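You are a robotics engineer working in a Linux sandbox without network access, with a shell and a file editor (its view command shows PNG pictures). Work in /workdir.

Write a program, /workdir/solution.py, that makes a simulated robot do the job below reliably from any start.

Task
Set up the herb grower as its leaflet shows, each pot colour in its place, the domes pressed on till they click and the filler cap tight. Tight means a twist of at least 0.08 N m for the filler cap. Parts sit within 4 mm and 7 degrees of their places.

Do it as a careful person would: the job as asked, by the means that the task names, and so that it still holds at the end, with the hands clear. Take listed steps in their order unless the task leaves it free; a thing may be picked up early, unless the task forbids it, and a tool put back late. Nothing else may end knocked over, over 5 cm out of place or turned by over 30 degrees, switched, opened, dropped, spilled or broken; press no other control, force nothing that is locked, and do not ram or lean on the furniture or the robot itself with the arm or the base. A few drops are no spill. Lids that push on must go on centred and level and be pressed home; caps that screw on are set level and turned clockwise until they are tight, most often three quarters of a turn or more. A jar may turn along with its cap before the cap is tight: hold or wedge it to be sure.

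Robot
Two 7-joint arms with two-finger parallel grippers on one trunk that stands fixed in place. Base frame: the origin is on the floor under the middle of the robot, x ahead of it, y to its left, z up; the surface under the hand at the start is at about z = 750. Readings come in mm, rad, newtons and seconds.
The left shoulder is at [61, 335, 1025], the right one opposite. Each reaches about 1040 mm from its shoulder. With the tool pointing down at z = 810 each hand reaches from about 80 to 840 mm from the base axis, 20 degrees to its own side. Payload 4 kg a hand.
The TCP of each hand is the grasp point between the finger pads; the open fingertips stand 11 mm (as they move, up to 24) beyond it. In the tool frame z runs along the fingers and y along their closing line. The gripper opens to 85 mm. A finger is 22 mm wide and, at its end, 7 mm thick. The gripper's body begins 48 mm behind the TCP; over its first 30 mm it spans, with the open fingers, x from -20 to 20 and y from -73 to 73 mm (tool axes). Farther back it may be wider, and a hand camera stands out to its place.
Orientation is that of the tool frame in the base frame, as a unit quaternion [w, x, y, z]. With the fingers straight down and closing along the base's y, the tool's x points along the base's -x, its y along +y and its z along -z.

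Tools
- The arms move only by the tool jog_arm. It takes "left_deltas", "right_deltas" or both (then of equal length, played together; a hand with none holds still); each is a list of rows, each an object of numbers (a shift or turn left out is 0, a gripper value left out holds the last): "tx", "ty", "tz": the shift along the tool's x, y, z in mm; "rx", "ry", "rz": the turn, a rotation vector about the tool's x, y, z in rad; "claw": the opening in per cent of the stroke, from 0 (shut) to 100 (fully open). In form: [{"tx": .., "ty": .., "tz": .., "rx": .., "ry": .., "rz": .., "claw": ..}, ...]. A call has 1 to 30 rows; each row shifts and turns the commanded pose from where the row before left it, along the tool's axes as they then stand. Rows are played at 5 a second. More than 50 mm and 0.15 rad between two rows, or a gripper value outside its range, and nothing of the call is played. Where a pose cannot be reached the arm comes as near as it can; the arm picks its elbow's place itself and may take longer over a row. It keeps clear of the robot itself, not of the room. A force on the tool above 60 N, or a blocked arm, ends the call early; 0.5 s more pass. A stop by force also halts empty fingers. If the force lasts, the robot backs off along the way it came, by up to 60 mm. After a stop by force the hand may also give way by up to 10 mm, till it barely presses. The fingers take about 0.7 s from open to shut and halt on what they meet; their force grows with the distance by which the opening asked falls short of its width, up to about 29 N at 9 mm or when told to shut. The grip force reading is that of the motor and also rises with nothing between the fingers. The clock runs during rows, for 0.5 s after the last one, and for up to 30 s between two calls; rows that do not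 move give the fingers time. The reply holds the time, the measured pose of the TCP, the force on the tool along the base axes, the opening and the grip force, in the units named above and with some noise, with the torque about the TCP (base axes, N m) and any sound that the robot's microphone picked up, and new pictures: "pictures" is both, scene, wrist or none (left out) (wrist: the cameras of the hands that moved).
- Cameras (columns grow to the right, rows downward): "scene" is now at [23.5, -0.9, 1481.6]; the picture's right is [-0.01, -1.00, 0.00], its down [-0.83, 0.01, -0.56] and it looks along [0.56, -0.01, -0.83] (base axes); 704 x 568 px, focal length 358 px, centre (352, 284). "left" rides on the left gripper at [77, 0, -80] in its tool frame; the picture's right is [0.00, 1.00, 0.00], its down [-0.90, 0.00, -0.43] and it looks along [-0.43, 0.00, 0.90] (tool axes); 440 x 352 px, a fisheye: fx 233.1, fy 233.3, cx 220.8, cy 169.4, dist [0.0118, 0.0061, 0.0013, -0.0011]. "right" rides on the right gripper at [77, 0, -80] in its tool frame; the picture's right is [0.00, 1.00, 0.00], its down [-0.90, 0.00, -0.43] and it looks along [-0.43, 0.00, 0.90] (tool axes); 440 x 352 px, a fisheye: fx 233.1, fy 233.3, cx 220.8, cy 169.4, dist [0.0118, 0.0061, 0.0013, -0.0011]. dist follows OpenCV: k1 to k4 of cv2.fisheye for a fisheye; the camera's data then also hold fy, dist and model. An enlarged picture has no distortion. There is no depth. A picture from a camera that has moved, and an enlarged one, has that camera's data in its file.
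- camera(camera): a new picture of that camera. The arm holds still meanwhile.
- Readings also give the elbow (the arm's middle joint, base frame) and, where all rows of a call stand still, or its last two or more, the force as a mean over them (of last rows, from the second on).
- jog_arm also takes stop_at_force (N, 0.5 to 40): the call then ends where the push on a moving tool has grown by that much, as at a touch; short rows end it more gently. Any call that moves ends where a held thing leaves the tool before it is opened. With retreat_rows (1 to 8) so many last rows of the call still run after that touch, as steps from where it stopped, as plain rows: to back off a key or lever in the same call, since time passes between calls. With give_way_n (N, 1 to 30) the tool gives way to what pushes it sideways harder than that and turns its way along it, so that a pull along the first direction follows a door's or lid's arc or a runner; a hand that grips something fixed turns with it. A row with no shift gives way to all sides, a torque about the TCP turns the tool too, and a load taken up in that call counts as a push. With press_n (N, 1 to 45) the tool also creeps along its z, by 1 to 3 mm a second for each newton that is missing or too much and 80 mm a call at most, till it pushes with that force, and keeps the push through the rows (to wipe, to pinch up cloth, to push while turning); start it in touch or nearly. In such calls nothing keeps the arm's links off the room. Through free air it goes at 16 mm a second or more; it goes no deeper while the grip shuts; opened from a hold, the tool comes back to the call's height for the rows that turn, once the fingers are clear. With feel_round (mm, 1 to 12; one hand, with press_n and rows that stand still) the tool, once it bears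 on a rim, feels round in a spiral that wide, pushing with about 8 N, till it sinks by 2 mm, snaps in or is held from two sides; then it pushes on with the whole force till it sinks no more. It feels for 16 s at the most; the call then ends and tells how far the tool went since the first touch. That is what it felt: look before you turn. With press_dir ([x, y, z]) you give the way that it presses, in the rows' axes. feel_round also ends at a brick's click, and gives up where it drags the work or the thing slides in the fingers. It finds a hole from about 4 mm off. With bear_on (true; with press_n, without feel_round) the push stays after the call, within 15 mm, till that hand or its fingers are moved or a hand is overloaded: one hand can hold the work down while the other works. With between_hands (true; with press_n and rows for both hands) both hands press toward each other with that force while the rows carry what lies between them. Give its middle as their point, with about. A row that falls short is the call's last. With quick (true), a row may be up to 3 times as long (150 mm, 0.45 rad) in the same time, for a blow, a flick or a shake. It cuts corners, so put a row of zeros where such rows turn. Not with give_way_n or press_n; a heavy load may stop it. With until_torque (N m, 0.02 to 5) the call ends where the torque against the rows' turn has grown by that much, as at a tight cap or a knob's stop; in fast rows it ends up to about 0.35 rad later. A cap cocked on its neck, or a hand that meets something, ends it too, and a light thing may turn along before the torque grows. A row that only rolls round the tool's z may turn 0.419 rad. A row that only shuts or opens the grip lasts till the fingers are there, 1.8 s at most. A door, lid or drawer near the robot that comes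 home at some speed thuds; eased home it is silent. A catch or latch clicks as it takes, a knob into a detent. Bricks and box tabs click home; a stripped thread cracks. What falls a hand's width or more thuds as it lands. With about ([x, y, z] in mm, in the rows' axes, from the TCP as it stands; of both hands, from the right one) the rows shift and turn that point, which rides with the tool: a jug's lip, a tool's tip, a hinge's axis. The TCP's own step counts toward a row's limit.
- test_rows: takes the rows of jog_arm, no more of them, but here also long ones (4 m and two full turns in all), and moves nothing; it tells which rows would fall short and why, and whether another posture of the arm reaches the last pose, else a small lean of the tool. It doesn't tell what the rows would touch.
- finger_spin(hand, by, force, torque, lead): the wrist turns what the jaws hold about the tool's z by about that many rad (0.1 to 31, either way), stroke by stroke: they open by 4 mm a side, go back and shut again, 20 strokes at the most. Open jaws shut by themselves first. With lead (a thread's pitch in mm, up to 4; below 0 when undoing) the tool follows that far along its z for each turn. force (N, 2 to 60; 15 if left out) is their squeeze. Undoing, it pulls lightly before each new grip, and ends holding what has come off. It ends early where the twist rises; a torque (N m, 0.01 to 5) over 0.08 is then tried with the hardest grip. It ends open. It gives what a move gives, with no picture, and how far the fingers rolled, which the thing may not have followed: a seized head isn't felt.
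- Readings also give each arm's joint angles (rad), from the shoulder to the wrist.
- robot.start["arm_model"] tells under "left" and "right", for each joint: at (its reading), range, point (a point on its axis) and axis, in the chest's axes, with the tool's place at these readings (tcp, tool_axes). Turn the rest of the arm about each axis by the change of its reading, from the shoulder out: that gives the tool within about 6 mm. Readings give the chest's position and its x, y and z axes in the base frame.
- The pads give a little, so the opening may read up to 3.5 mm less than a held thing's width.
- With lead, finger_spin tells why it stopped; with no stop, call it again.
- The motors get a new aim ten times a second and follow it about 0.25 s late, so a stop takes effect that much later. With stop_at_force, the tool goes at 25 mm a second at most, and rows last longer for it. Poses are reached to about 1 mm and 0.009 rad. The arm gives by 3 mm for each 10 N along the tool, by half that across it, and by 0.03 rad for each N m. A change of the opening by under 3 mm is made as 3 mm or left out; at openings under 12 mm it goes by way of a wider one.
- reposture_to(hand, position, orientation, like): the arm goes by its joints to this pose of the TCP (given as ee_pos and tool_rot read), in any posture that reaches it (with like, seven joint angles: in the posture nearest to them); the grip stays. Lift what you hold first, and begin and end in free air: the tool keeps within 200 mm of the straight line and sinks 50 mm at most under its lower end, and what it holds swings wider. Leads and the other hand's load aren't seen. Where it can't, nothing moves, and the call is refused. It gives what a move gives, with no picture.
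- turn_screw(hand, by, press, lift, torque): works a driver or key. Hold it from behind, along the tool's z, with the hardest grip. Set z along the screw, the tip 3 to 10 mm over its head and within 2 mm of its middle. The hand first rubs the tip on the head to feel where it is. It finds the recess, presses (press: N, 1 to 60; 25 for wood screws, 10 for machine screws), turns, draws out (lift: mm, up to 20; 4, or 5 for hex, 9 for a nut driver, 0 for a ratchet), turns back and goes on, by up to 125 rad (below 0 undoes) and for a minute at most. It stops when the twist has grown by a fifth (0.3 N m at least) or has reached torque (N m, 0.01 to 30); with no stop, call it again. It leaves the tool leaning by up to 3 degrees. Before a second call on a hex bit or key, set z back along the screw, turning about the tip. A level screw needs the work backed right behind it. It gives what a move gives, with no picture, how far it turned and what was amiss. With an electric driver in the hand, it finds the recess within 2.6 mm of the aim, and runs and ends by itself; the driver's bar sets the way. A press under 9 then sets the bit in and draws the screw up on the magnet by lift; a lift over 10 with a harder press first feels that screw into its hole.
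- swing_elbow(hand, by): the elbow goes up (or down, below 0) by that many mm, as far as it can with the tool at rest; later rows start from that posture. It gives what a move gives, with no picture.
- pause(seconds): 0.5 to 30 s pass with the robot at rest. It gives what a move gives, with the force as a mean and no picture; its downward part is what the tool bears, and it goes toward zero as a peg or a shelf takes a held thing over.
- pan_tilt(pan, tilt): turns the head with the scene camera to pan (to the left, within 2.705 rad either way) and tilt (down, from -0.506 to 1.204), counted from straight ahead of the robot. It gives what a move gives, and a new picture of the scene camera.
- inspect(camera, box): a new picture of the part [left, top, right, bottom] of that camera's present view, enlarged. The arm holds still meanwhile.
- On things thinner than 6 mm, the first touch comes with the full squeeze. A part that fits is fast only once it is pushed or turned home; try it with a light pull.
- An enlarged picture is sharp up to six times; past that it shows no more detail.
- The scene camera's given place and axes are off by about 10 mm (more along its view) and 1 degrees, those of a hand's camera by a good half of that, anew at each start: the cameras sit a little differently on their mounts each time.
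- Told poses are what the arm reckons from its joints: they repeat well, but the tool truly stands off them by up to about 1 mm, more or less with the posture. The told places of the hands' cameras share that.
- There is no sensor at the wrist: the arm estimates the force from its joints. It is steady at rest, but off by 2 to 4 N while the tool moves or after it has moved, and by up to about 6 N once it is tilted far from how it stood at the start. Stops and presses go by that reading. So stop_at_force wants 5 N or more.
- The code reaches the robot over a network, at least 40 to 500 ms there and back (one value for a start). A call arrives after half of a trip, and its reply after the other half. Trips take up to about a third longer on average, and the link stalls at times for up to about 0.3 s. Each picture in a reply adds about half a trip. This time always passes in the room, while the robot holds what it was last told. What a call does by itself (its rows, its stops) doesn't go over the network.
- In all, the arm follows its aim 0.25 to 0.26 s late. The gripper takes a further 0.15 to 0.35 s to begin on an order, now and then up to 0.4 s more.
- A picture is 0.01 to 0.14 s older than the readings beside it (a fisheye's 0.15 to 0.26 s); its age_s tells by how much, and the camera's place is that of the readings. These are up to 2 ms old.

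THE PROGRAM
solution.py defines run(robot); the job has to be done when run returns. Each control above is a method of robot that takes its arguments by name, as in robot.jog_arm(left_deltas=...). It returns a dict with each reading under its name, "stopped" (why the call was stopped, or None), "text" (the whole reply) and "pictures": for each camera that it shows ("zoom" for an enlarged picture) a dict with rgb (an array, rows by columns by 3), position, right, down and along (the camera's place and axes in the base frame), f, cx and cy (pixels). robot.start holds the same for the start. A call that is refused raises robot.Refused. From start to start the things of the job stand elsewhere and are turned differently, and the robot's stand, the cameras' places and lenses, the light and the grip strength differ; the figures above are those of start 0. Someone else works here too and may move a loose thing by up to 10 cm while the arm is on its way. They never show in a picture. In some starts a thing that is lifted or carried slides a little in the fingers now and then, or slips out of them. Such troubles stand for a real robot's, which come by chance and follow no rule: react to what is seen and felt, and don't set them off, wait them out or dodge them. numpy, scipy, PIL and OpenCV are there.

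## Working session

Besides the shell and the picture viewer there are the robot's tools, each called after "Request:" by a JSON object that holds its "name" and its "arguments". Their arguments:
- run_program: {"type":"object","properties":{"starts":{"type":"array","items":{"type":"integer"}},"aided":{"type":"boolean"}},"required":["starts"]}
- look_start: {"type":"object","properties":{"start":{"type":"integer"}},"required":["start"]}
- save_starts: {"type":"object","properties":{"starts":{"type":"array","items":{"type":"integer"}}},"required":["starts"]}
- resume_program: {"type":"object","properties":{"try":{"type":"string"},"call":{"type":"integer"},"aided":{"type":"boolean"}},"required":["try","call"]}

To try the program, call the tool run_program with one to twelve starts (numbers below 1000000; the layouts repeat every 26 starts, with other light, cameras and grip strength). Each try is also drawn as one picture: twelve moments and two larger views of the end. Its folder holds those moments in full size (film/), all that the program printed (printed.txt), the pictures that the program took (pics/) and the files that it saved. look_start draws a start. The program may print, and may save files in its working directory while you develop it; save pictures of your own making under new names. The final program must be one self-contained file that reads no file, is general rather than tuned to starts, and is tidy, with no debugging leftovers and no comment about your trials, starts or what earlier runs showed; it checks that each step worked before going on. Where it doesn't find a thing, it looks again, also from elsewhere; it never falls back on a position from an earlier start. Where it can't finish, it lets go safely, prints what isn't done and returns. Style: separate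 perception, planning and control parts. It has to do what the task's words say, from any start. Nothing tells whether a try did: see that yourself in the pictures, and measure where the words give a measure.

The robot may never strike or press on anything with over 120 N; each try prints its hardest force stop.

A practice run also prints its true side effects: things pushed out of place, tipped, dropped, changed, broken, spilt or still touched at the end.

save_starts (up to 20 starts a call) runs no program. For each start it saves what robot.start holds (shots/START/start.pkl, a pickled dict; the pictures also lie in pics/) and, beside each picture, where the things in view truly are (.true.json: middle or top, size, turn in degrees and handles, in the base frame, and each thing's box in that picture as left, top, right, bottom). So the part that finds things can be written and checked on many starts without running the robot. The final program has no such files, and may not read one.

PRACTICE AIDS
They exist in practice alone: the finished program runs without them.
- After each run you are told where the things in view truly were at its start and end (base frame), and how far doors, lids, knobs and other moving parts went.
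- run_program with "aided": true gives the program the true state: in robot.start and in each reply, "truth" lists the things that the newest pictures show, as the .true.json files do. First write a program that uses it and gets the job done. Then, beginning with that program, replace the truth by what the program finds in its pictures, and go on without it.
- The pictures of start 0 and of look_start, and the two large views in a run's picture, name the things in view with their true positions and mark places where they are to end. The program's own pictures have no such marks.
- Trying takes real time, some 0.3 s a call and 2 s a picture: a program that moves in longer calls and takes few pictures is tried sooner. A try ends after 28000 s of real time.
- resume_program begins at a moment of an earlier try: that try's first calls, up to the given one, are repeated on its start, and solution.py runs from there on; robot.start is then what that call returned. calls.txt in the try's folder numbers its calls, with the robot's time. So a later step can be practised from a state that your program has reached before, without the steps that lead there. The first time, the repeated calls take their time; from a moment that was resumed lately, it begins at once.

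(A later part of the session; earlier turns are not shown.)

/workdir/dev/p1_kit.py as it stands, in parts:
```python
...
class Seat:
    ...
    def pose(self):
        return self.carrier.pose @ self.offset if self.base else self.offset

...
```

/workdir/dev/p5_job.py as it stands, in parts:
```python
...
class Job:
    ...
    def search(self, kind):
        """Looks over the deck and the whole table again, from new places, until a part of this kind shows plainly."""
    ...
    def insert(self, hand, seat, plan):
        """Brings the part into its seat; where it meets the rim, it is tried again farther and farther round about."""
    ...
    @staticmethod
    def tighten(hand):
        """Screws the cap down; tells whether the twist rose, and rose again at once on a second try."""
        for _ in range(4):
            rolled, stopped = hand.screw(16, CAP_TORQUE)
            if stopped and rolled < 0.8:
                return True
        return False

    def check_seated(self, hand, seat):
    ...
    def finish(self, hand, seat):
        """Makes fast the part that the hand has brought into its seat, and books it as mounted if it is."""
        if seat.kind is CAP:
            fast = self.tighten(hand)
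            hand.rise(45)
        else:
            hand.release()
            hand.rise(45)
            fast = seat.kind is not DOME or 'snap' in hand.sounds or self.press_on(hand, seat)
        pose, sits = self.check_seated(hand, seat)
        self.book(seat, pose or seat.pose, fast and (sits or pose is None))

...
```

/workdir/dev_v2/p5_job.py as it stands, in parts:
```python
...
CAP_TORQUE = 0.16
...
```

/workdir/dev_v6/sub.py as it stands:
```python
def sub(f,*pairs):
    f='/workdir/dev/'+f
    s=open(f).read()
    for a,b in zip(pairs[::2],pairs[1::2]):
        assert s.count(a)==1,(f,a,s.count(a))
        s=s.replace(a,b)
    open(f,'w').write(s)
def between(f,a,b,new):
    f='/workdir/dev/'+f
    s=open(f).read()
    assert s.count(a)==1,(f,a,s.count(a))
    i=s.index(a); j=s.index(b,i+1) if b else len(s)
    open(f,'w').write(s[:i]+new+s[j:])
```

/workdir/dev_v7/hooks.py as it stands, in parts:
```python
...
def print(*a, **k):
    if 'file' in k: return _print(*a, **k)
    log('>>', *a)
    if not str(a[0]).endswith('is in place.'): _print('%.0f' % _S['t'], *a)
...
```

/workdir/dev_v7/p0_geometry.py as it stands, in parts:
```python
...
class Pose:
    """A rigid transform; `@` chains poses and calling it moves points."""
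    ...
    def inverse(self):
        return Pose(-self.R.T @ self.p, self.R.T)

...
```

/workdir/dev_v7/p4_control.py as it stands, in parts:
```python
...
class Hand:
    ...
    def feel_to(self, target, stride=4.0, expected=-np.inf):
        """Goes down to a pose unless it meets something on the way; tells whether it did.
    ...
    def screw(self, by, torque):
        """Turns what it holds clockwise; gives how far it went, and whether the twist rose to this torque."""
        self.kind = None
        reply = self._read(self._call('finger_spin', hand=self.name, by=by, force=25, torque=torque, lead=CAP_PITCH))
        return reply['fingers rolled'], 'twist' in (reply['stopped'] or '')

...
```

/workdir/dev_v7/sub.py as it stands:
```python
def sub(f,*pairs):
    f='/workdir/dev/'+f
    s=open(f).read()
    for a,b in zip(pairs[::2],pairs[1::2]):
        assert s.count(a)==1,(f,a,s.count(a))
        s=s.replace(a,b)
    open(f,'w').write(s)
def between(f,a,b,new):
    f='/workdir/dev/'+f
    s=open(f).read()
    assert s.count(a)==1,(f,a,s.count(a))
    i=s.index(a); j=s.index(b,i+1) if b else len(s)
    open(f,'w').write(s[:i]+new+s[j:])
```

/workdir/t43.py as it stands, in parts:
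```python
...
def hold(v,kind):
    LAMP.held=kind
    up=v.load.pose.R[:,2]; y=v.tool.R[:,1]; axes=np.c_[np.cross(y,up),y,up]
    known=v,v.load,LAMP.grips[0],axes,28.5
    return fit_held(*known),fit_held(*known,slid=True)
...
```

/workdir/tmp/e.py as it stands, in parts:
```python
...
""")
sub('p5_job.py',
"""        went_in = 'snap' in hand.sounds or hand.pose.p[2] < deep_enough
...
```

```bash
cd /workdir; for s in 114 106 104; do echo == $s; awk '/before filler cap/{f=1} /before level float/{f=0} f' runs/025_start$s/log.txt | cut -c1-260 | sed 's/ q \[[^]]*\]//' | tail -n +8; done; grep -A3 "finger" runs/025_start114/texts.txt | cut -c1-400 | head -40
```

```text
== 114
 677.5     fit 397 filler cap q 0.96 moved [0.1 0.2 0. ] [-0. -0. -0.] 
 680.0   #398 jog_ r 7 {'stop_at_force': 7} [ 542.5 -204.9  778. ] yaw 30 tilt -0 F [-0.2, -1.0, -0.4] g 55.9  
 682.0   #399 jog_ r 1  [ 542.5 -205.   778. ] yaw 30 tilt -0 F [-0.2, -1.0, -0.3] g 29.5  
 685.3   #401 jog_ r 11  [611.2 -95.2 889.3] yaw 45 tilt 0 F [0.4, -0.4, -0.5] g 29.5  
 685.3     fit 402 filler cap q 0.92 moved [ 0.  -0.1  0. ] [-0.  0. -0.] 
 685.3     fit 402 filler cap q 0.95 moved [0.5 0.4 0.9] [ 0.1 -0.1  0. ] 
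 685.3     fit 402 pot deck q 0.88 moved [-0.3  0.  -0. ] [ 0. -0. -0.] 
 685.3     fit 402 pot deck q 0.92 moved [-0.4 -0.3 -0.9] [ 0. -0. -0.] 
 687.5   #403 jog_ r 4  [622.  -82.8 871.9] yaw 45 tilt -0 F [-1.2, -0.2, -0.1] g 29.5  
 689.4   #404 jog_ r 6 {'stop_at_force': 7} [621.8 -82.6 861.1] yaw 45 tilt -0 F [-0.1, -1.2, 0.6] g 29.5  
 691.0   #405 jog_ r 2 {'stop_at_force': 7} [622.7 -83.  859.3] yaw 45 tilt 0 F [-0.2, -0.3, 0.8] g 29.5  stopped in row 2 (right hand): the force on the tool changed by as much as was asked; the commanded pose now lies o
 692.7   #406 jog_ r 5 {'press_n': 10} [622.7 -83.  859.3] yaw 45 tilt 0 F [-3.1, -2.2, 11.0] g 29.5  
 694.0   #407 jog_ r 3  [622.7 -83.  859.3] yaw 45 tilt 0 F [-2.0, -1.3, 6.6] g 29.5  
 753.2   #408 fing r 0 {'by': 16, 'force': 25, 'torque': 0.16, 'lead': 2.8} [621.2 -83.2 855. ] yaw -82 tilt -0 F [-0.3, -1.1, -1.3] g 44.4 {'fingers rolled': 12.252, 'strokes': 6} the twist at the wrist rose to the torqu
 765.8   #409 fing r 0 {'by': 16, 'force': 25, 'torque': 0.16, 'lead': 2.8} [620.7 -83.6 855.1] yaw -87 tilt -0 F [0.3, -0.5, -0.5] g 44.4 {'fingers rolled': 0.035, 'strokes': 2} the twist at the wrist rose to the torque 
 767.1   #410 jog_ r 3  [621.  -83.6 900.6] yaw -87 tilt -0 F [0.9, -0.4, -0.1] g 44.4  
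 768.7   #412 jog_ r 3  [620.3 -69.8 895.3] yaw -87 tilt -0 F [-0.5, -1.0, -0.6] g 85.2  
 768.7     fit 413 pot deck q 0.20 moved [-0.4 -0.2  0. ] [-0.   0.  -0.1] 
 768.7     fit 413 pot deck q 1.00 moved [-0.1  0.6  0. ] [-0.  -0.   0.6] 
 768.7     fit 413 pot deck q 1.00 moved [-0. -0.  0.] [-0. -0.  0.] 
 768.7     fit 413 filler cap q 0.98 moved [-0.   0.4  0.6] [0.1 0.  0. ] 
 768.7 >> The filler cap is in place.
== 106
 687.7     fit 405 filler cap q 0.96 moved [ 0.  -0.2  0. ] [0. 0. 0.] 
 690.3   #406 jog_ r 7 {'stop_at_force': 7} [ 810.3 -483.9  778.5] yaw -15 tilt 20 F [0.7, 0.6, 2.9] g 56.4  
 691.9   #407 jog_ r 1  [ 810.4 -483.9  779. ] yaw -15 tilt 20 F [0.6, 0.7, 2.8] g 29.6  
 694.7   #409 jog_ r 9  [ 695.3 -489.9  793.6] yaw 0 tilt 20 F [1.1, -0.2, 1.8] g 29.6  
 697.5   #410 jog_ r 10 {'stop_at_force': 7} [ 695.9 -489.7  779.1] yaw 1 tilt 20 F [-0.4, 1.2, 1.9] g 29.6  stopped in row 10 (right hand): the force on the tool changed by as much as was asked; the commanded pose now li
 698.8   #411 jog_ r 1  [ 695.9 -489.7  779.1] yaw 1 tilt 20 F [-0.2, 1.2, 1.5] g 40.4  
 700.2   #412 jog_ r 3  [ 695.2 -489.8  818.8] yaw 1 tilt 20 F [0.2, 1.2, 0.9] g 40.4  
 700.2   plan filler cap [ 700.4 -489.7  757. ] 1.0s cost 1.7 side -1 pick [ 700.4 -489.6  777. ] yaw 0 tilt 0 gap 56 drop 0.0 -> seat [ 522.9 -185.5  852.9] yaw 30 tilt -0
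 703.1   #414 jog_ r 4  [ 682.3 -489.3  832.1] yaw -0 tilt 12 F [0.5, 1.3, -0.2] g 84.8  
 703.1     notice [415] 0.1s filler cap [ 701.1 -489.4  757. ] 0.91
 703.1     fit 415 filler cap q 0.92 moved [ 0. -0. -0.] [0. 0. 0.] 
 703.1   plan filler cap [ 701.1 -489.4  757. ] 1.0s cost 1.7 side -1 pick [ 701.1 -489.4  777. ] yaw 0 tilt 0 gap 56 drop 0.0 -> seat [ 522.9 -185.5  852.9] yaw 30 tilt -0
 706.5   #417 jog_ r 4  [ 701.2 -489.7  801.1] yaw 0 tilt -0 F [-1.8, 1.7, 2.7] g 56.0  
 706.5     fit 418 filler cap q 0.97 moved [-0.2  0.1  0. ] [ 0. -0.  0.] 
 709.1   #419 jog_ r 7 {'stop_at_force': 7} [ 700.8 -490.   777.4] yaw 0 tilt -0 F [0.4, 0.7, 1.5] g 56.0  
 711.1   #420 jog_ r 1  [ 700.9 -489.6  777.3] yaw 0 tilt 0 F [-0.4, 1.6, 0.6] g 29.6  
 716.7   #422 jog_ r 22  [ 523.6 -184.9  889.5] yaw 30 tilt -0 F [-2.1, -0.6, 0.4] g 29.6  
 716.7     fit 423 filler cap q 0.97 moved [-0.2 -0.2  0. ] [ 0. -0.  0.] 
 716.7     fit 423 filler cap q 0.86 moved [0.7 0.4 1.3] [ 0. -0.  0.] 
 716.7     fit 423 pot deck q 0.75 moved [ 0.3 -0.   0. ] [-0.  0.  0.] 
 716.7     fit 423 pot deck q 0.75 moved [0.2 0.1 0.5] [-0.  0.  0.] 
 718.8   #424 jog_ r 3  [ 523.4 -183.8  871.1] yaw 30 tilt -0 F [-0.7, -1.3, 2.2] g 29.6  
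 720.7   #425 jog_ r 6 {'stop_at_force': 7} [ 522.5 -184.4  860.2] yaw 30 tilt -0 F [0.1, 0.4, 1.4] g 29.6  
 722.0   #426 jog_ r 2 {'stop_at_force': 7} [ 522.6 -184.5  859. ] yaw 30 tilt 0 F [-1.9, 0.8, 3.4] g 29.6  stopped in row 2 (right hand): the force on the tool changed by as much as was asked; the commanded pose now lies
 723.7   #427 jog_ r 5 {'press_n': 10} [ 522.7 -184.5  859. ] yaw 30 tilt 0 F [-3.3, 0.1, 9.1] g 29.6  
 725.1   #428 jog_ r 3  [ 522.7 -184.4  859. ] yaw 30 tilt 0 F [-2.8, 0.3, 7.4] g 29.6  
 784.5   #429 fing r 0 {'by': 16, 'force': 25, 'torque': 0.16, 'lead': 2.8} [ 521.1 -184.1  856.6] yaw -97 tilt -0 F [-1.7, -0.7, -1.1] g 44.5 {'fingers rolled': 12.601, 'strokes': 6} the twist at the wrist rose to the to
 797.5   #430 fing r 0 {'by': 16, 'force': 25, 'torque': 0.16, 'lead': 2.8} [ 520.7 -184.2  856.6] yaw -103 tilt -1 F [0.7, 1.2, 0.4] g 44.9 {'fingers rolled': 0.035, 'strokes': 2} the twist at the wrist rose to the torqu
 798.9   #431 jog_ r 3  [ 520.6 -184.1  901.6] yaw -103 tilt -1 F [-0.6, 1.4, -1.6] g 44.9  
 800.7   #433 jog_ r 4  [ 522.8 -169.8  895.5] yaw -90 tilt 0 F [1.5, -0.7, 0.2] g 84.8  
 800.7     fit 434 pot deck q 1.00 moved [ 3.9 -1.2 -0. ] [-0.   0.  -3.3] 
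 800.7     fit 434 filler cap q 1.00 moved [-0.   0.8  0.2] [ 0.2  0.1 -0. ] 
 800.7 >> The filler cap is in place.
== 104
 695.2     fit 395 filler cap q 0.88 moved [-0.1 -0.   0. ] [-0. -0.  0.] 
 697.8   #396 jog_ r 7 {'stop_at_force': 7} [ 752.4 -440.3  779.1] yaw 0 tilt 10 F [0.5, -2.3, 2.5] g 56.0  
 700.0   #397 jog_ r 1  [ 752.4 -440.3  779.3] yaw 0 tilt 10 F [0.5, -2.3, 2.5] g 29.3  
 702.6   #399 jog_ r 6  [ 696.8 -440.7  793.7] yaw 0 tilt 10 F [1.2, 0.2, 0.6] g 29.3  
 705.3   #400 jog_ r 10 {'stop_at_force': 7} [ 698.3 -440.8  779.1] yaw 0 tilt 10 F [1.2, -1.3, 2.7] g 29.3  stopped in row 10 (right hand): the force on the tool changed by as much as was asked; the commanded pose now li
 706.7   #401 jog_ r 1  [ 698.4 -440.8  779.1] yaw 0 tilt 10 F [1.3, -1.3, 2.5] g 41.6  
 708.1   #402 jog_ r 3  [ 698.2 -440.6  819.6] yaw -0 tilt 10 F [-0.2, 0.0, 0.0] g 41.6  
 708.1   plan filler cap [ 700.6 -440.7  757. ] 1.1s cost 1.5 side -1 pick [ 700.6 -440.7  777. ] yaw 0 tilt 0 gap 56 drop 0.0 -> seat [ 521.7 -136.   853. ] yaw 30 tilt 0
 711.6   #404 jog_ r 4  [ 698.7 -440.3  833.2] yaw -0 tilt 0 F [-1.2, -1.1, -0.5] g 85.1  
 711.6     notice [405] 0.1s filler cap [ 701.1 -440.5  757. ] 0.95
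 711.6     fit 405 filler cap q 0.98 moved [ 0. -0.  0.] [ 0. -0. -0.] 
 711.6   plan filler cap [ 701.1 -440.5  757. ] 1.0s cost 1.5 side -1 pick [ 701.1 -440.5  777. ] yaw 0 tilt 0 gap 56 drop 0.0 -> seat [ 521.7 -136.   853. ] yaw 30 tilt -0
 715.0   #407 jog_ r 3  [ 700.1 -440.6  802.4] yaw -0 tilt 0 F [-0.1, -1.4, 0.2] g 56.4  
 715.0     fit 408 filler cap q 0.86 moved [-0.3  0.2  0. ] [0. 0. 0.] 
 717.6   #409 jog_ r 7 {'stop_at_force': 7} [ 701.9 -441.   776. ] yaw -0 tilt -0 F [-1.1, -0.3, 2.7] g 56.4  
 719.5   #410 jog_ r 1  [ 702.  -441.   776.5] yaw -0 tilt -0 F [-1.0, -0.2, 2.7] g 29.3  
 725.0   #412 jog_ r 22  [ 520.2 -135.7  888.7] yaw 30 tilt -0 F [0.3, -1.3, 2.3] g 29.3  
 725.0     fit 413 filler cap q 0.92 moved [-0.3  0.  -0. ] [ 0.  0. -0.] 
 725.0     fit 413 filler cap q 0.86 moved [-0.1  0.2  0.2] [ 0.1 -0.1 -0. ] 
 725.0     fit 413 pot deck q 0.97 moved [ 0.1 -0.5 -0. ] [ 0. -0.  0.] 
 725.0     fit 413 pot deck q 1.00 moved [-0.7 -0.3 -1.4] [ 0. -0. -0.] 
 727.4   #414 jog_ r 4  [ 524.8 -132.8  870.5] yaw 30 tilt -0 F [-0.8, -1.1, 1.0] g 29.3  
 729.4   #415 jog_ r 6 {'stop_at_force': 7} [ 524.4 -132.   859.9] yaw 30 tilt -0 F [-0.4, -1.2, 4.9] g 29.3  
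 730.8   #416 jog_ r 2 {'stop_at_force': 7} [ 524.2 -132.1  859.9] yaw 30 tilt -0 F [-0.2, -0.9, 3.3] g 29.3  stopped in row 2 (right hand): the force on the tool changed by as much as was asked; the commanded pose now li
 732.6   #417 jog_ r 5 {'press_n': 10} [ 524.6 -131.8  859.9] yaw 30 tilt -0 F [-1.5, -1.7, 9.8] g 29.3  
 734.0   #418 jog_ r 3  [ 524.7 -131.8  859.9] yaw 30 tilt -0 F [-1.0, -1.5, 8.4] g 29.3  
 799.2   #419 fing r 0 {'by': 16, 'force': 25, 'torque': 0.16, 'lead': 2.8} [ 520.7 -133.7  861.3] yaw -167 tilt 0 F [1.1, -1.3, 0.3] g 44.5 {'fingers rolled': 16.005, 'strokes': 6} 
 836.7   #420 fing r 0 {'by': 16, 'force': 25, 'torque': 0.16, 'lead': 2.8} [ 520.6 -133.   860.4] yaw -8 tilt -1 F [-1.2, -2.2, 0.3] g 44.5 {'fingers rolled': 3.334, 'strokes': 4} the twist at the wrist rose to the torqu
 849.8   #421 fing r 0 {'by': 16, 'force': 25, 'torque': 0.16, 'lead': 2.8} [ 520.6 -132.9  860.9] yaw -15 tilt -1 F [0.9, -1.0, -0.1] g 44.1 {'fingers rolled': 0.035, 'strokes': 2} the twist at the wrist rose to the torq
 851.2   #422 jog_ r 3  [ 520.5 -132.8  905.9] yaw -15 tilt -1 F [1.8, -0.7, 0.6] g 44.1  
 853.3   #424 jog_ r 5  [ 509.7 -127.   896.2] yaw -30 tilt -0 F [1.7, -1.5, 2.2] g 84.7  
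 853.3     fit 425 pot deck q 1.00 moved [ 1.1 -0.8 -0. ] [-0.   0.  -2.4] 
 853.3     fit 425 filler cap q 1.00 moved [0.4 1.1 0.2] [0.1 0.1 0. ] 
 853.3 >> The filler cap is in place.
left_finger_gap: 37.2
left_finger_force: 36.5
left_joint angles: [0.021, 1.033, -0.789, 1.037, 0.691, 1.093, 0.08]
left_elbow: [419.0, 330.2, 1244.0]
right_ee_pos: [419.8, -520.2, 1080.0]
--
right_finger_gap: 84.7
right_finger_force: 0.0
right_joint angles: [-1.447, 0.291, -1.155, 1.604, 0.218, 1.258, 0.279]
right_elbow: [65.2, -445.1, 1430.0]
left joints allow a turn about the tool's z of: [3.142, -3.84]
--
left_finger_gap: 85.2
left_finger_force: 0.1
left_joint angles: [-1.1, 0.175, -0.648, 1.607, 0.028, 1.241, 0.461]
left_elbow: [86.2, 395.0, 1440.1]
right_ee_pos: [632.1, 47.3, 863.8]
--
right_finger_gap: 37.2
right_finger_force: 36.6
right_joint angles: [0.112, 1.131, -1.045, 1.033, 0.808, 1.126, 0.384]
right_elbow: [437.1, -297.0, 1209.1]
right joints allow a turn about the tool's z of: [4.189, -2.793]
--
left_finger_gap: 85.2
left_finger_force: 0.1
left_joint angles: [-1.098, 0.175, -0.646, 1.607, 0.028, 1.241, 0.463]
left_elbow: [86.2, 395.0, 1440.1]
right_ee_pos: [628.7, -37.6, 863.4]
--
right_finger_gap: 37.2
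right_finger_force: 36.9
right_joint angles: [-0.497, 1.293, -1.271, 1.634, 0.871, 0.417, 0.546]
right_elbow: [409.1, -531.1, 1146.0]
right joints allow a turn about the tool's z of: [5.236, -2.793]
--
left_finger_gap: 85.2
left_finger_force: 0.1
left_joint angles: [-1.096, 0.175, -0.642, 1.607, 0.026, 1.241, 0.463]
left_elbow: [86.2, 395.0, 1440.1]
```

```bash
cd /workdir; for r in runs/019_* runs/021_* runs/025_*; do grep -B1 " fing " $r/log.txt | grep -v '^--' | python3 -c "
import sys,re
o=[]
for l in sys.stdin:
    m=re.search(r'\[\s*([\d.]+)\s+(-?[\d.]+)\s+([\d.]+)\s*\] yaw (\S+) tilt \S+ F \[([^\]]*)\]',l); f=re.search(r\"rolled': (-?[\d.]+), 'strokes': (\d+)\",l)
    o.append('(%s,%s,%s y%s F%s)'%(m[1],m[2],m[3],m[4],m[5].split(',')[-1])+(' %s/%s%s'%(f[1],f[2],'T' if 'twist' in l else '') if f else ''))
if o: print('$r'[5:],' '.join(o))
"; done; grep -A45 '^#419' runs/025_start104/texts.txt | grep -vE "^left_" | cut -c1-500 | head -24
```

```text
019_start26 (521.5,-134.7,856.6 y30 F 6.5) (520.,-134.,853.5 y-96 F -0.7) 12.427/6T (519.4,-134.1,853.3 y-102 F 0.5) 0.035/2T
019_start27 (521.3,-83.9,859. y60 F 8.0) (520.9,-83.7,854.7 y-61 F 1.0) 12.322/6T (520.9,-84.2,854.8 y-69 F 0.7) 0.035/2T
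019_start28 (522.3,-183.3,858.9 y30 F 6.6) (521.1,-183.5,855.1 y-99 F -0.7) 12.601/6T (521.,-183.3,855.1 y-105 F 0.1) 0.035/2T
019_start30 (522.9,-184.9,860.1 y30 F 6.8) (519.6,-185.2,857.8 y-167 F 0.2) 16.005/6 (519.7,-185.2,858.4 y-11 F 0.7) 0.209/2T
019_start31 (521.9,-184.4,859.1 y30 F 6.2) (521.1,-183.2,855.5 y-99 F -0.1) 12.165/6T (520.7,-183.2,855.7 y-102 F 1.2) 0.017/2T
019_start35 (521.2,-232.8,858. y31 F 7.5) (520.2,-233.2,854.3 y-93 F -2.2) 12.339/6T (520.3,-233.5,854.3 y-106 F -1.9) 0.035/2T
019_start37 (520.9,-83.9,858.9 y31 F 2.5) (520.8,-84.9,852.7 y-98 F 0.8) 12.252/6T (520.6,-85.2,852.9 y-104 F 2.1) 0.035/2T
019_start41 (512.6,-33.8,857.8 y59 F 7.5) (511.6,-33.2,853.3 y-71 F -0.7) 12.601/6T (511.7,-33.1,853.5 y-76 F 0.2) 0.035/2T
019_start42 (571.9,-83.7,859.8 y45 F 7.7) (571.2,-83.4,856.8 y-82 F 0.6) 12.427/6T (570.6,-83.3,857.1 y-89 F 1.3) 0.035/2T
019_start44 (522.4,-83.8,859.3 y45 F 6.2) (521.2,-82.8,852.9 y-84 F 0.5) 12.601/6T (521.2,-82.8,853. y-90 F 1.7) 0.017/2T
019_start50 (519.7,-84.,858.1 y45 F 5.2) (520.3,-82.5,853.3 y-82 F 0.1) 12.147/6T (520.5,-82.5,853.1 y-94 F -1.5) 0.035/2T
021_start52 (521.2,-135.1,858.2 y31 F 7.9) (521.4,-134.7,854.6 y-95 F 1.2) 12.427/6T (521.6,-134.9,854.5 y-103 F 0.5) 0.035/2T
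021_start54 (522.1,-186.,858.7 y31 F 7.5) (520.6,-185.6,855.3 y-96 F -0.5) 12.601/6T (521.1,-185.6,855.2 y-102 F -0.9) 0.035/2T
021_start56 (519.2,-186.3,859.1 y30 F 7.6) (519.1,-185.8,854.3 y-98 F -1.0) 12.147/6T (518.7,-185.3,854.4 y-100 F 0.1) 0.017/2T
021_start58 (522.8,-133.4,859.1 y45 F 8.1) (521.3,-133.9,855. y-77 F 1.0) 12.339/6T (521.2,-133.4,855.1 y-86 F 1.0) 0.035/2T
021_start63 (521.8,-82.9,858.5 y45 F 8.1) (521.,-83.,854.3 y-81 F 0.2) 12.601/6T (520.7,-82.5,854.2 y-90 F -1.1) 0.035/2T
025_start104 (524.7,-131.8,859.9 y30 F 8.4) (520.7,-133.7,861.3 y-167 F 0.3) 16.005/6 (520.6,-133.,860.4 y-8 F 0.3) 3.334/4T (520.6,-132.9,860.9 y-15 F -0.1) 0.035/2T
025_start105 (522.7,-85.8,857.4 y60 F 6.6) (522.,-84.7,856.2 y-64 F -0.2) 12.322/6T (521.9,-85.3,856.3 y-72 F -1.2) 0.035/2T
025_start106 (522.7,-184.4,859. y30 F 7.4) (521.1,-184.1,856.6 y-97 F -1.1) 12.601/6T (520.7,-184.2,856.6 y-103 F 0.4) 0.035/2T
025_start107 (520.5,-133.2,858.4 y44 F 6.3) (518.4,-133.6,853.6 y-82 F -0.2) 12.601/6T (518.5,-133.4,853.6 y-90 F -0.1) 0.035/2T
025_start108 (521.9,-183.7,858.7 y31 F 7.9) (520.4,-183.4,855. y-98 F 1.6) 12.601/6T (520.4,-183.3,855. y-105 F 0.4) 0.035/2T
025_start109 (520.3,-185.4,858.2 y31 F 1.1) (521.4,-185.5,852.5 y-95 F -0.3) 12.147/6T (521.4,-185.7,852.5 y-102 F 0.5) 0.035/2T
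025_start110 (521.5,-133.5,857.7 y30 F 7.2) (521.6,-133.8,853.2 y-98 F -0.3) 12.427/6T (521.3,-133.3,853.3 y-106 F 0.3) 0.035/2T
025_start111 (521.2,-85.,858.8 y45 F 8.1) (520.3,-84.2,854.2 y-81 F 2.8) 12.601/6T (520.3,-84.1,854.5 y-86 F 1.9) 0.035/2T
025_start112 (521.,-82.6,857.6 y45 F 6.8) (520.2,-81.7,853.2 y-84 F -1.0) 12.601/6T (519.9,-81.5,853.2 y-90 F 0.5) 0.035/2T
025_start113 (521.6,-234.1,859. y30 F 6.8) (521.3,-234.1,854.5 y-93 F 0.4) 12.339/6T (521.3,-234.5,854.5 y-102 F 0.7) 0.035/2T
025_start114 (622.7,-83.,859.3 y45 F 6.6) (621.2,-83.2,855. y-82 F -1.3) 12.252/6T (620.7,-83.6,855.1 y-87 F -0.5) 0.035/2T
025_start115 (521.7,-82.4,856.3 y45 F 5.2) (521.6,-82.8,852.1 y-82 F 1.6) 12.147/6T (521.9,-83.,852. y-89 F 1.1) 0.035/2T
#419 time_s: 799.2
right_ee_pos: [520.7, -133.7, 861.3]
right_tool_rot: [-0.004, -0.113, 0.994, 0.0]
right_ft_force: [1.1, -1.3, 0.3]
right_mean force: [1.15, -1.38, 0.2]
right_wrist_torque: [0.15, 0.11, 0.0]
right_finger_gap: 44.5
right_finger_force: 0.0
right_joint angles: [0.841, 0.733, 0.744, 1.597, -0.557, 1.042, -2.848]
right_elbow: [255.0, -122.0, 1333.9]
chest position: [-0.0, -0.1, 1024.8]
chest axes: [[1.0, 0.0, 0.0], [0.0, 1.0, 0.0], [0.0, 0.0, 1.0]]
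head pan, tilt: [-0.047, 0.955]
fingers rolled: 16.005
strokes: 6
#420 time_s: 836.7
right_ee_pos: [520.6, -133.0, 860.4]
right_tool_rot: [0.003, 0.997, -0.073, -0.007]
right_ft_force: [-1.2, -2.2, 0.3]
right_mean force: [-1.07, -2.21, 0.24]
right_wrist_torque: [0.28, -0.13, -0.03]
right_finger_gap: 44.5
right_finger_force: 0.0
right_joint angles: [0.415, 0.649, 0.024, 1.569, -0.021, 0.937, -0.531]
```

View /workdir/runs/025_start114/film.png

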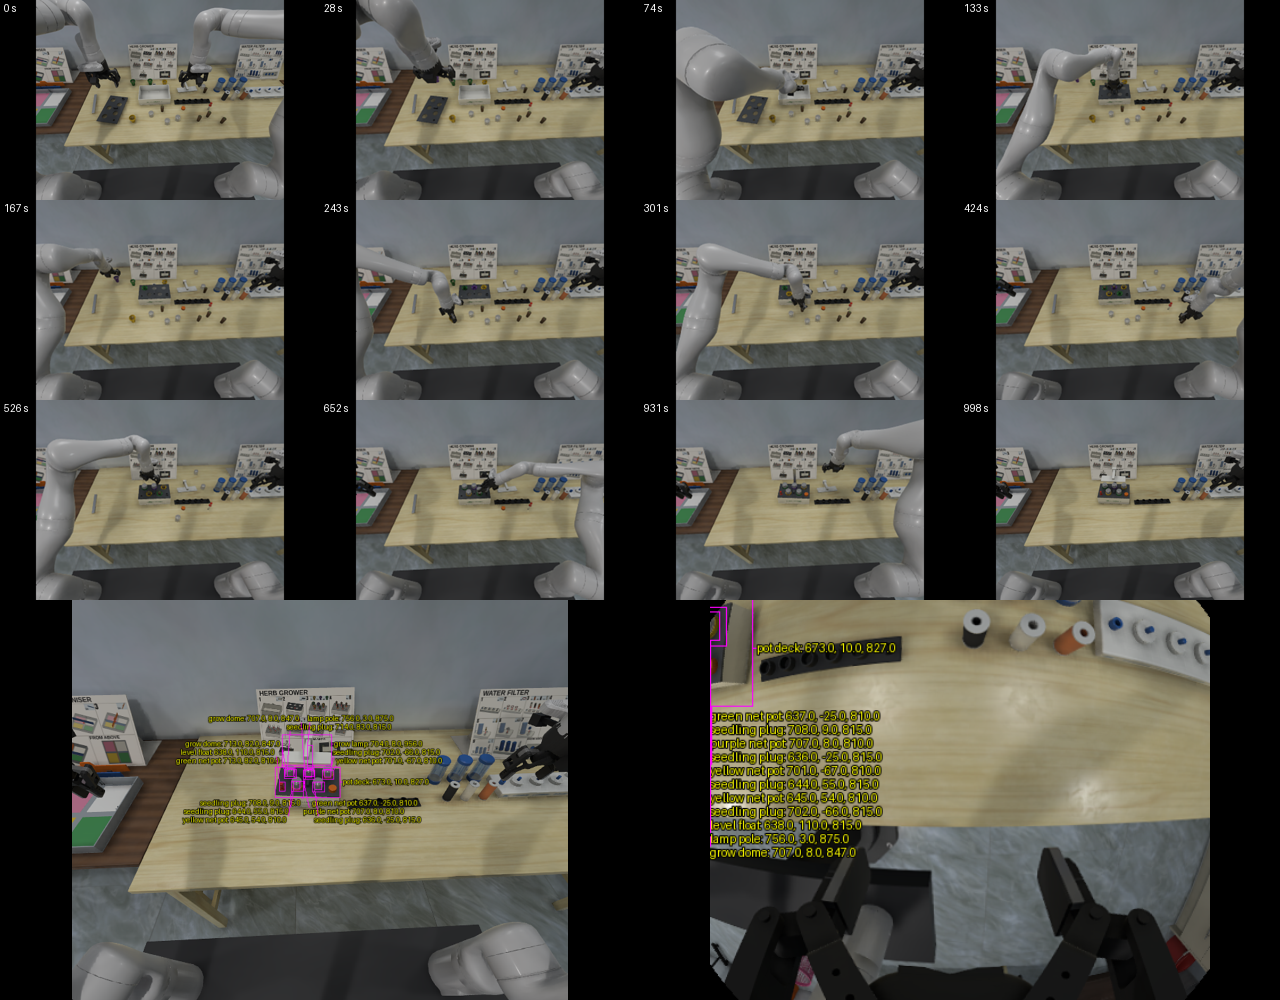

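```bash
cd /workdir; ls runs/025_start114/film; grep " fing " runs/025_start114/log.txt | cut -c200-700
```

```text
00_0s.png
01_28s.png
02_74s.png
03_133s.png
04_167s.png
05_243s.png
06_301s.png
07_424s.png
08_526s.png
09_652s.png
10_931s.png
11_998s.png
2.252, 'strokes': 6} the twist at the wrist rose to the torque asked for
035, 'strokes': 2} the twist at the wrist rose to the torque asked for
```

```bash
cd /workdir; python3 - <<'EOF'
import sys; sys.path.insert(0,'dev')
from sub import *
sub('p5_job.py', '''    def tighten(hand):
        """Screws the cap down; tells whether the twist rose, and rose again at once on a second try."""
        for _ in range(4):
            rolled, stopped = hand.screw(16, CAP_TORQUE)
            if stopped and rolled < 0.8:
                return True
        return False
''', '''    def tighten(hand, seat):
        """Screws the cap down; tells whether the twist rose, and rose again at once on a second try."""
        height = (seat.pose @ hand.hold.inverse()).p[2]
        for _ in range(4):
            rolled, stopped = hand.screw(16, CAP_TORQUE)
            if hand.pose.p[2] > height + 4:
                hand.feel_to(Pose((*hand.pose.p[:2], height + 1), hand.pose.R), 2.5)
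            elif stopped and rolled < 0.8:
                return True
        return False
''', "fast = self.tighten(hand)", "fast = self.tighten(hand, seat)")
EOF
cat dev/x_drop.py; c(){ grep -B$3 -A$4 "$2" runs/025_start$1/log.txt | sed 's/ q \[[^]]*\]//' | cut -c1-${5:-200}; }; c 113 "lamp left" 7 14; c 109 "pot left" 4 30
```

```text
# ---- dev only: let go of some parts over the deck, to practise the recovery
_D = dict(todo=None)
_follow = Hand.follow
def _f(s, poses, gap=None):
    J = _S['job']
    if J.bench and _D['todo'] is None:
        rng = _D['rng'] = np.random.default_rng(int(abs(s.robot.start['left_ee_pos'][0] * 10 + s.robot.start['right_ee_pos'][1] * 1000)) + SEED)
        mode = rng.integers(3)
        _D['todo'] = set([2 + rng.integers(5)] * int(mode == 0) + [7 + rng.integers(5)] * int(mode <= 1) + [12 + rng.integers(5), 17 + rng.integers(2)])
        log('DROPS', sorted(_D['todo']))
    index = next((i for i, seat in enumerate(J.seats) if not seat.part), None)
    if s.kind and _D['todo'] and index in _D['todo'] and len(poses) > 5 and length((poses[-1].p - J.seats[index].pose.p)[:2]) < 70:
        P = s._paced(poses, 22, .13)
        inside = [i for i, p in enumerate(P) if np.all(abs(J.bench.tank.pose.inverse()((p @ s.hold)(s.kind.middle))[:2]) < (85, 130))]
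        if inside:
            _D['todo'].discard(index)
            i = max(3, _D['rng'].choice(inside[:max(1, len(inside) - 2)]))
            rows = s._rows(P[:i + 1]); rows[-2]['claw'] = 100 * (s.grip.width + 12) / STROKE
            name, s.kind = s.kind.name, None
            log('FORCED DROP of', name, 'at', J.bench.tank.pose.inverse()(P[i].p).round())
            s._jog(rows + [{'tz': 0.0}] * 3); s.set_gap(0)
            raise Slipped(f'the {name} left the fingers')
    return _follow(s, poses, gap)
Hand.follow = _f
_spot = Bench.spot_on_deck
def _sp(s, views, kind):
    r = _spot(s, views, kind); log('    spot', [v.n for v in views], kind.name, r and r.middle.round(1), [(t['name'], t['centre'], t['tilt']) for t in views[-1].truth or [] if kind.name.split()[-1] in t['name'] and 'centre' in t and t['centre'][2] > 800])
    for v in views: cv2.imwrite('ov/%04d.jpg' % v.n, draw(v, [(r, (255, 0, 255))] if r else []))
    return r
Bench.spot_on_deck = _sp
SEED = 0
1152.0     notice [564] 0.8s lamp [ 663.1 -381.4  766. ] 0.96; rack [ 505.  -437.6  762.5] 0.93
1152.0   plan lamp [ 663.1 -381.4  766. ] 0.2s cost 3.8 side -1 pick [ 663.3 -423.3  782.3] yaw -90 tilt 40 gap 54 drop 0.0 -> seat [ 641.8 -139.3  971.8] yaw 0 tilt 40
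1156.1   #566 jog_ r 6  [ 663.3 -423.3  821. ] yaw -89 tilt 40 F [1.3, -2.9, -0.4] g 54.8  
1156.1     fit 567 lamp q 0.99 moved [ 0.1 -0.1 -0. ] [-0. -0. -0.] 
1159.6   #568 jog_ r 10 {'stop_at_force': 7} [ 663.2 -423.1  782.5] yaw -90 tilt 40 F [1.6, -1.4, 0.0] g 54.8  
1161.2   #569 jog_ r 1  [ 663.2 -422.9  782.2] yaw -90 tilt 40 F [1.5, -1.4, 0.1] g 28.9  
1163.7   #571 jog_ r 28  [ 573.8 -422.9  829.3] yaw -90 tilt 40 F [0.6, -0.6, 1.0] g 0.0  stopped in row 6 (right hand): the held thing left the tool; the commanded pose is now the measured one
1163.7 >> Looking again: the lamp left the fingers.
1165.2   #572 jog_ r 3  [ 574.1 -423.   869.9] yaw -90 tilt 40 F [-0.3, -0.9, 0.3] g 0.0  
1167.5   #574 jog_ r 5  [ 571.7 -331.4  957.8] yaw -90 tilt 40 F [0.9, -1.1, -0.8] g 85.3  
1167.5     notice [575] 0.6s lamp [ 617.9 -385.2  765.9] 0.97; rack [ 506.1 -437.5  762.5] 0.95
1167.5   plan lamp [ 617.9 -385.2  765.9] 0.2s cost 2.9 side -1 pick [ 614.  -434.5  781.5] yaw -95 tilt 5 gap 54 drop 0.0 -> seat [ 649.3 -139.3  971.1] yaw 0 tilt 5
1171.5   #577 jog_ r 7  [ 615.8 -415.2  947.1] yaw -95 tilt 5 F [1.1, -1.0, 0.7] g 85.3  
1171.5     notice [578] 0.5s lamp [ 618.  -385.8  765.9] 0.96; rack [ 506.1 -437.5  762.5] 0.95
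1171.5   plan lamp [ 618.  -385.8  765.9] 0.2s cost 2.9 side -1 pick [ 614.2 -435.1  781.5] yaw -94 tilt 5 gap 54 drop 0.0 -> seat [ 649.3 -139.3  971.1] yaw 0 tilt 5
1175.0   #580 jog_ r 5  [ 614.  -435.6  819.8] yaw -95 tilt 5 F [0.8, -0.2, -0.1] g 54.3  
1175.0     fit 581 lamp q 0.89 moved [-0.2  0.5  0. ] [ 0. -0.  0.] 
1178.5   #582 jog_ r 10 {'stop_at_force': 7} [ 614.7 -434.9  781.7] yaw -95 tilt 5 F [0.1, 0.7, 0.7] g 54.3  
1180.7   #583 jog_ r 1  [ 614.7 -435.5  782.3] yaw -95 tilt 5 F [1.1, 1.0, -0.1] g 28.9  
1187.7   #585 jog_ r 29  [ 648.9 -139.  1024.5] yaw 0 tilt 4 F [0.1, -1.2, -0.4] g 28.9  
1187.7     fit 586 lamp q 0.87 moved [-0.2  0.2 -0. ] [ 0. -0. -0.] 
1187.7     fit 586 lamp q 0.92 moved [-0.1  0.2  0. ] [ 0.  -0.5 -0. ] 
 171.2     fit 76 green pot q 0.84 moved [ 0.5 -0.  -0. ] [0. 0. 0.] 
 174.1   #77 jog_ r 8 {'stop_at_force': 7} [736.8   7.3 809.7] yaw -165 tilt -20 F [-0.6, 2.0, 0.5] g 71.0  
 176.0   #78 jog_ r 1  [736.7   7.3 810.6] yaw -165 tilt -20 F [0.2, 2.3, 2.5] g 40.3  
 178.6   #80 jog_ r 12  [641.   -9.6 904.9] yaw -165 tilt -20 F [-0.7, 1.8, -0.3] g 23.7  stopped in row 8 (right hand): the held thing left the tool; the commanded pose is now the measured one
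 178.6 >> Looking again: the green pot left the fingers.
 180.0   #81 jog_ r 3  [640.4  -9.4 945.1] yaw -165 tilt -20 F [-0.8, 0.5, 0.9] g 0.0  
 182.4   #83 jog_ r 6  [608.  -16.2 895.2] yaw -180 tilt -0 F [1.9, 0.9, -2.3] g 84.8  
 182.4     fit 84 pot deck q 0.97 moved [0.9 1.2 0. ] [-0. -0.  0.] 
 182.4     fit 84 green pot q 0.00 moved [0. 0. 0.] [0. 0. 0.] 
 190.2   #86 jog_ r 30  [590.6   2.  892.9] yaw -39 tilt 10 F [-0.6, 1.5, 0.7] g 84.8  
 192.0   #87 jog_ r 5  [589.    3.4 892.4] yaw -60 tilt 12 F [-0.7, 0.7, -0.4] g 84.8  
 192.0     fit 88 pot deck q 0.99 moved [-1.  -0.3  0. ] [-0.   0.   0.1] 
 192.0     fit 88 green pot q 0.11 moved [1.3 3.7 3.5] [-0.9  0.4  0. ] 
 198.3   #90 jog_ r 23  [641.9 -43.  975.1] yaw 90 tilt 25 F [0.1, 0.5, 1.3] g 84.8  
 198.3     notice [91] 0.8s dome [ 718.1 -111.7  768.5] 0.99; yellow pot [685.7  87.1 775.5] 0.88
 203.8   #93 jog_ r 15  [ 545.7  -90.1 1005. ] yaw 0 tilt 20 F [0.3, 0.9, -0.4] g 84.8  
 203.8     fit 94 pot deck q 0.97 moved [ 0.2 -0.5  0. ] [ 0. -0. -0.] 
 207.3   #96 jog_ r 9  [464.4 -31.5 961.5] yaw -30 tilt 55 F [-2.7, 3.0, -0.2] g 84.8  
 207.3     fit 97 pot deck q 0.95 moved [-0.1 -0.1 -0. ] [-0.  0. -0.] 
 212.4   #99 jog_ r 16  [ 506.4 -191.4  961.8] yaw 60 tilt 55 F [-2.3, 3.4, 1.4] g 84.8  
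 212.4     fit 100 pot deck q 0.98 moved [ 0.6 -0.4  0. ] [ 0.  0. -0.] 
 212.4     notice [94, 97, 100] 4.4s lamp pole [516.5 395.6 756. ] tilt 90 0.97
       lamp [ 683.3 -336.9  765.9] 0.96
       dome [ 325.  -450.2  768.5] 0.94
       plug [439.9 -93.7 777. ] 0.93
       dome [ 385.3 -240.5  768.5] 0.91
       dome [ 572.1 -381.6  768.5] 0.90
       rack [ 501.4 -371.2  762.5] 0.90
       dome [ 718.  -112.2  768.5] 0.89
       plug [ 619.6 -539.4  777. ] 0.87
       plug [ 581.3 -307.6  777. ] 0.87
       filler cap [ 686.1 -492.9  757. ] 0.85
       green pot [839.5 188.5 775.5] 0.84
       yellow pot [791.8 305.8 775.5] 0.82
       dome [ 904.6 -363.4  768.5] 0.82
```

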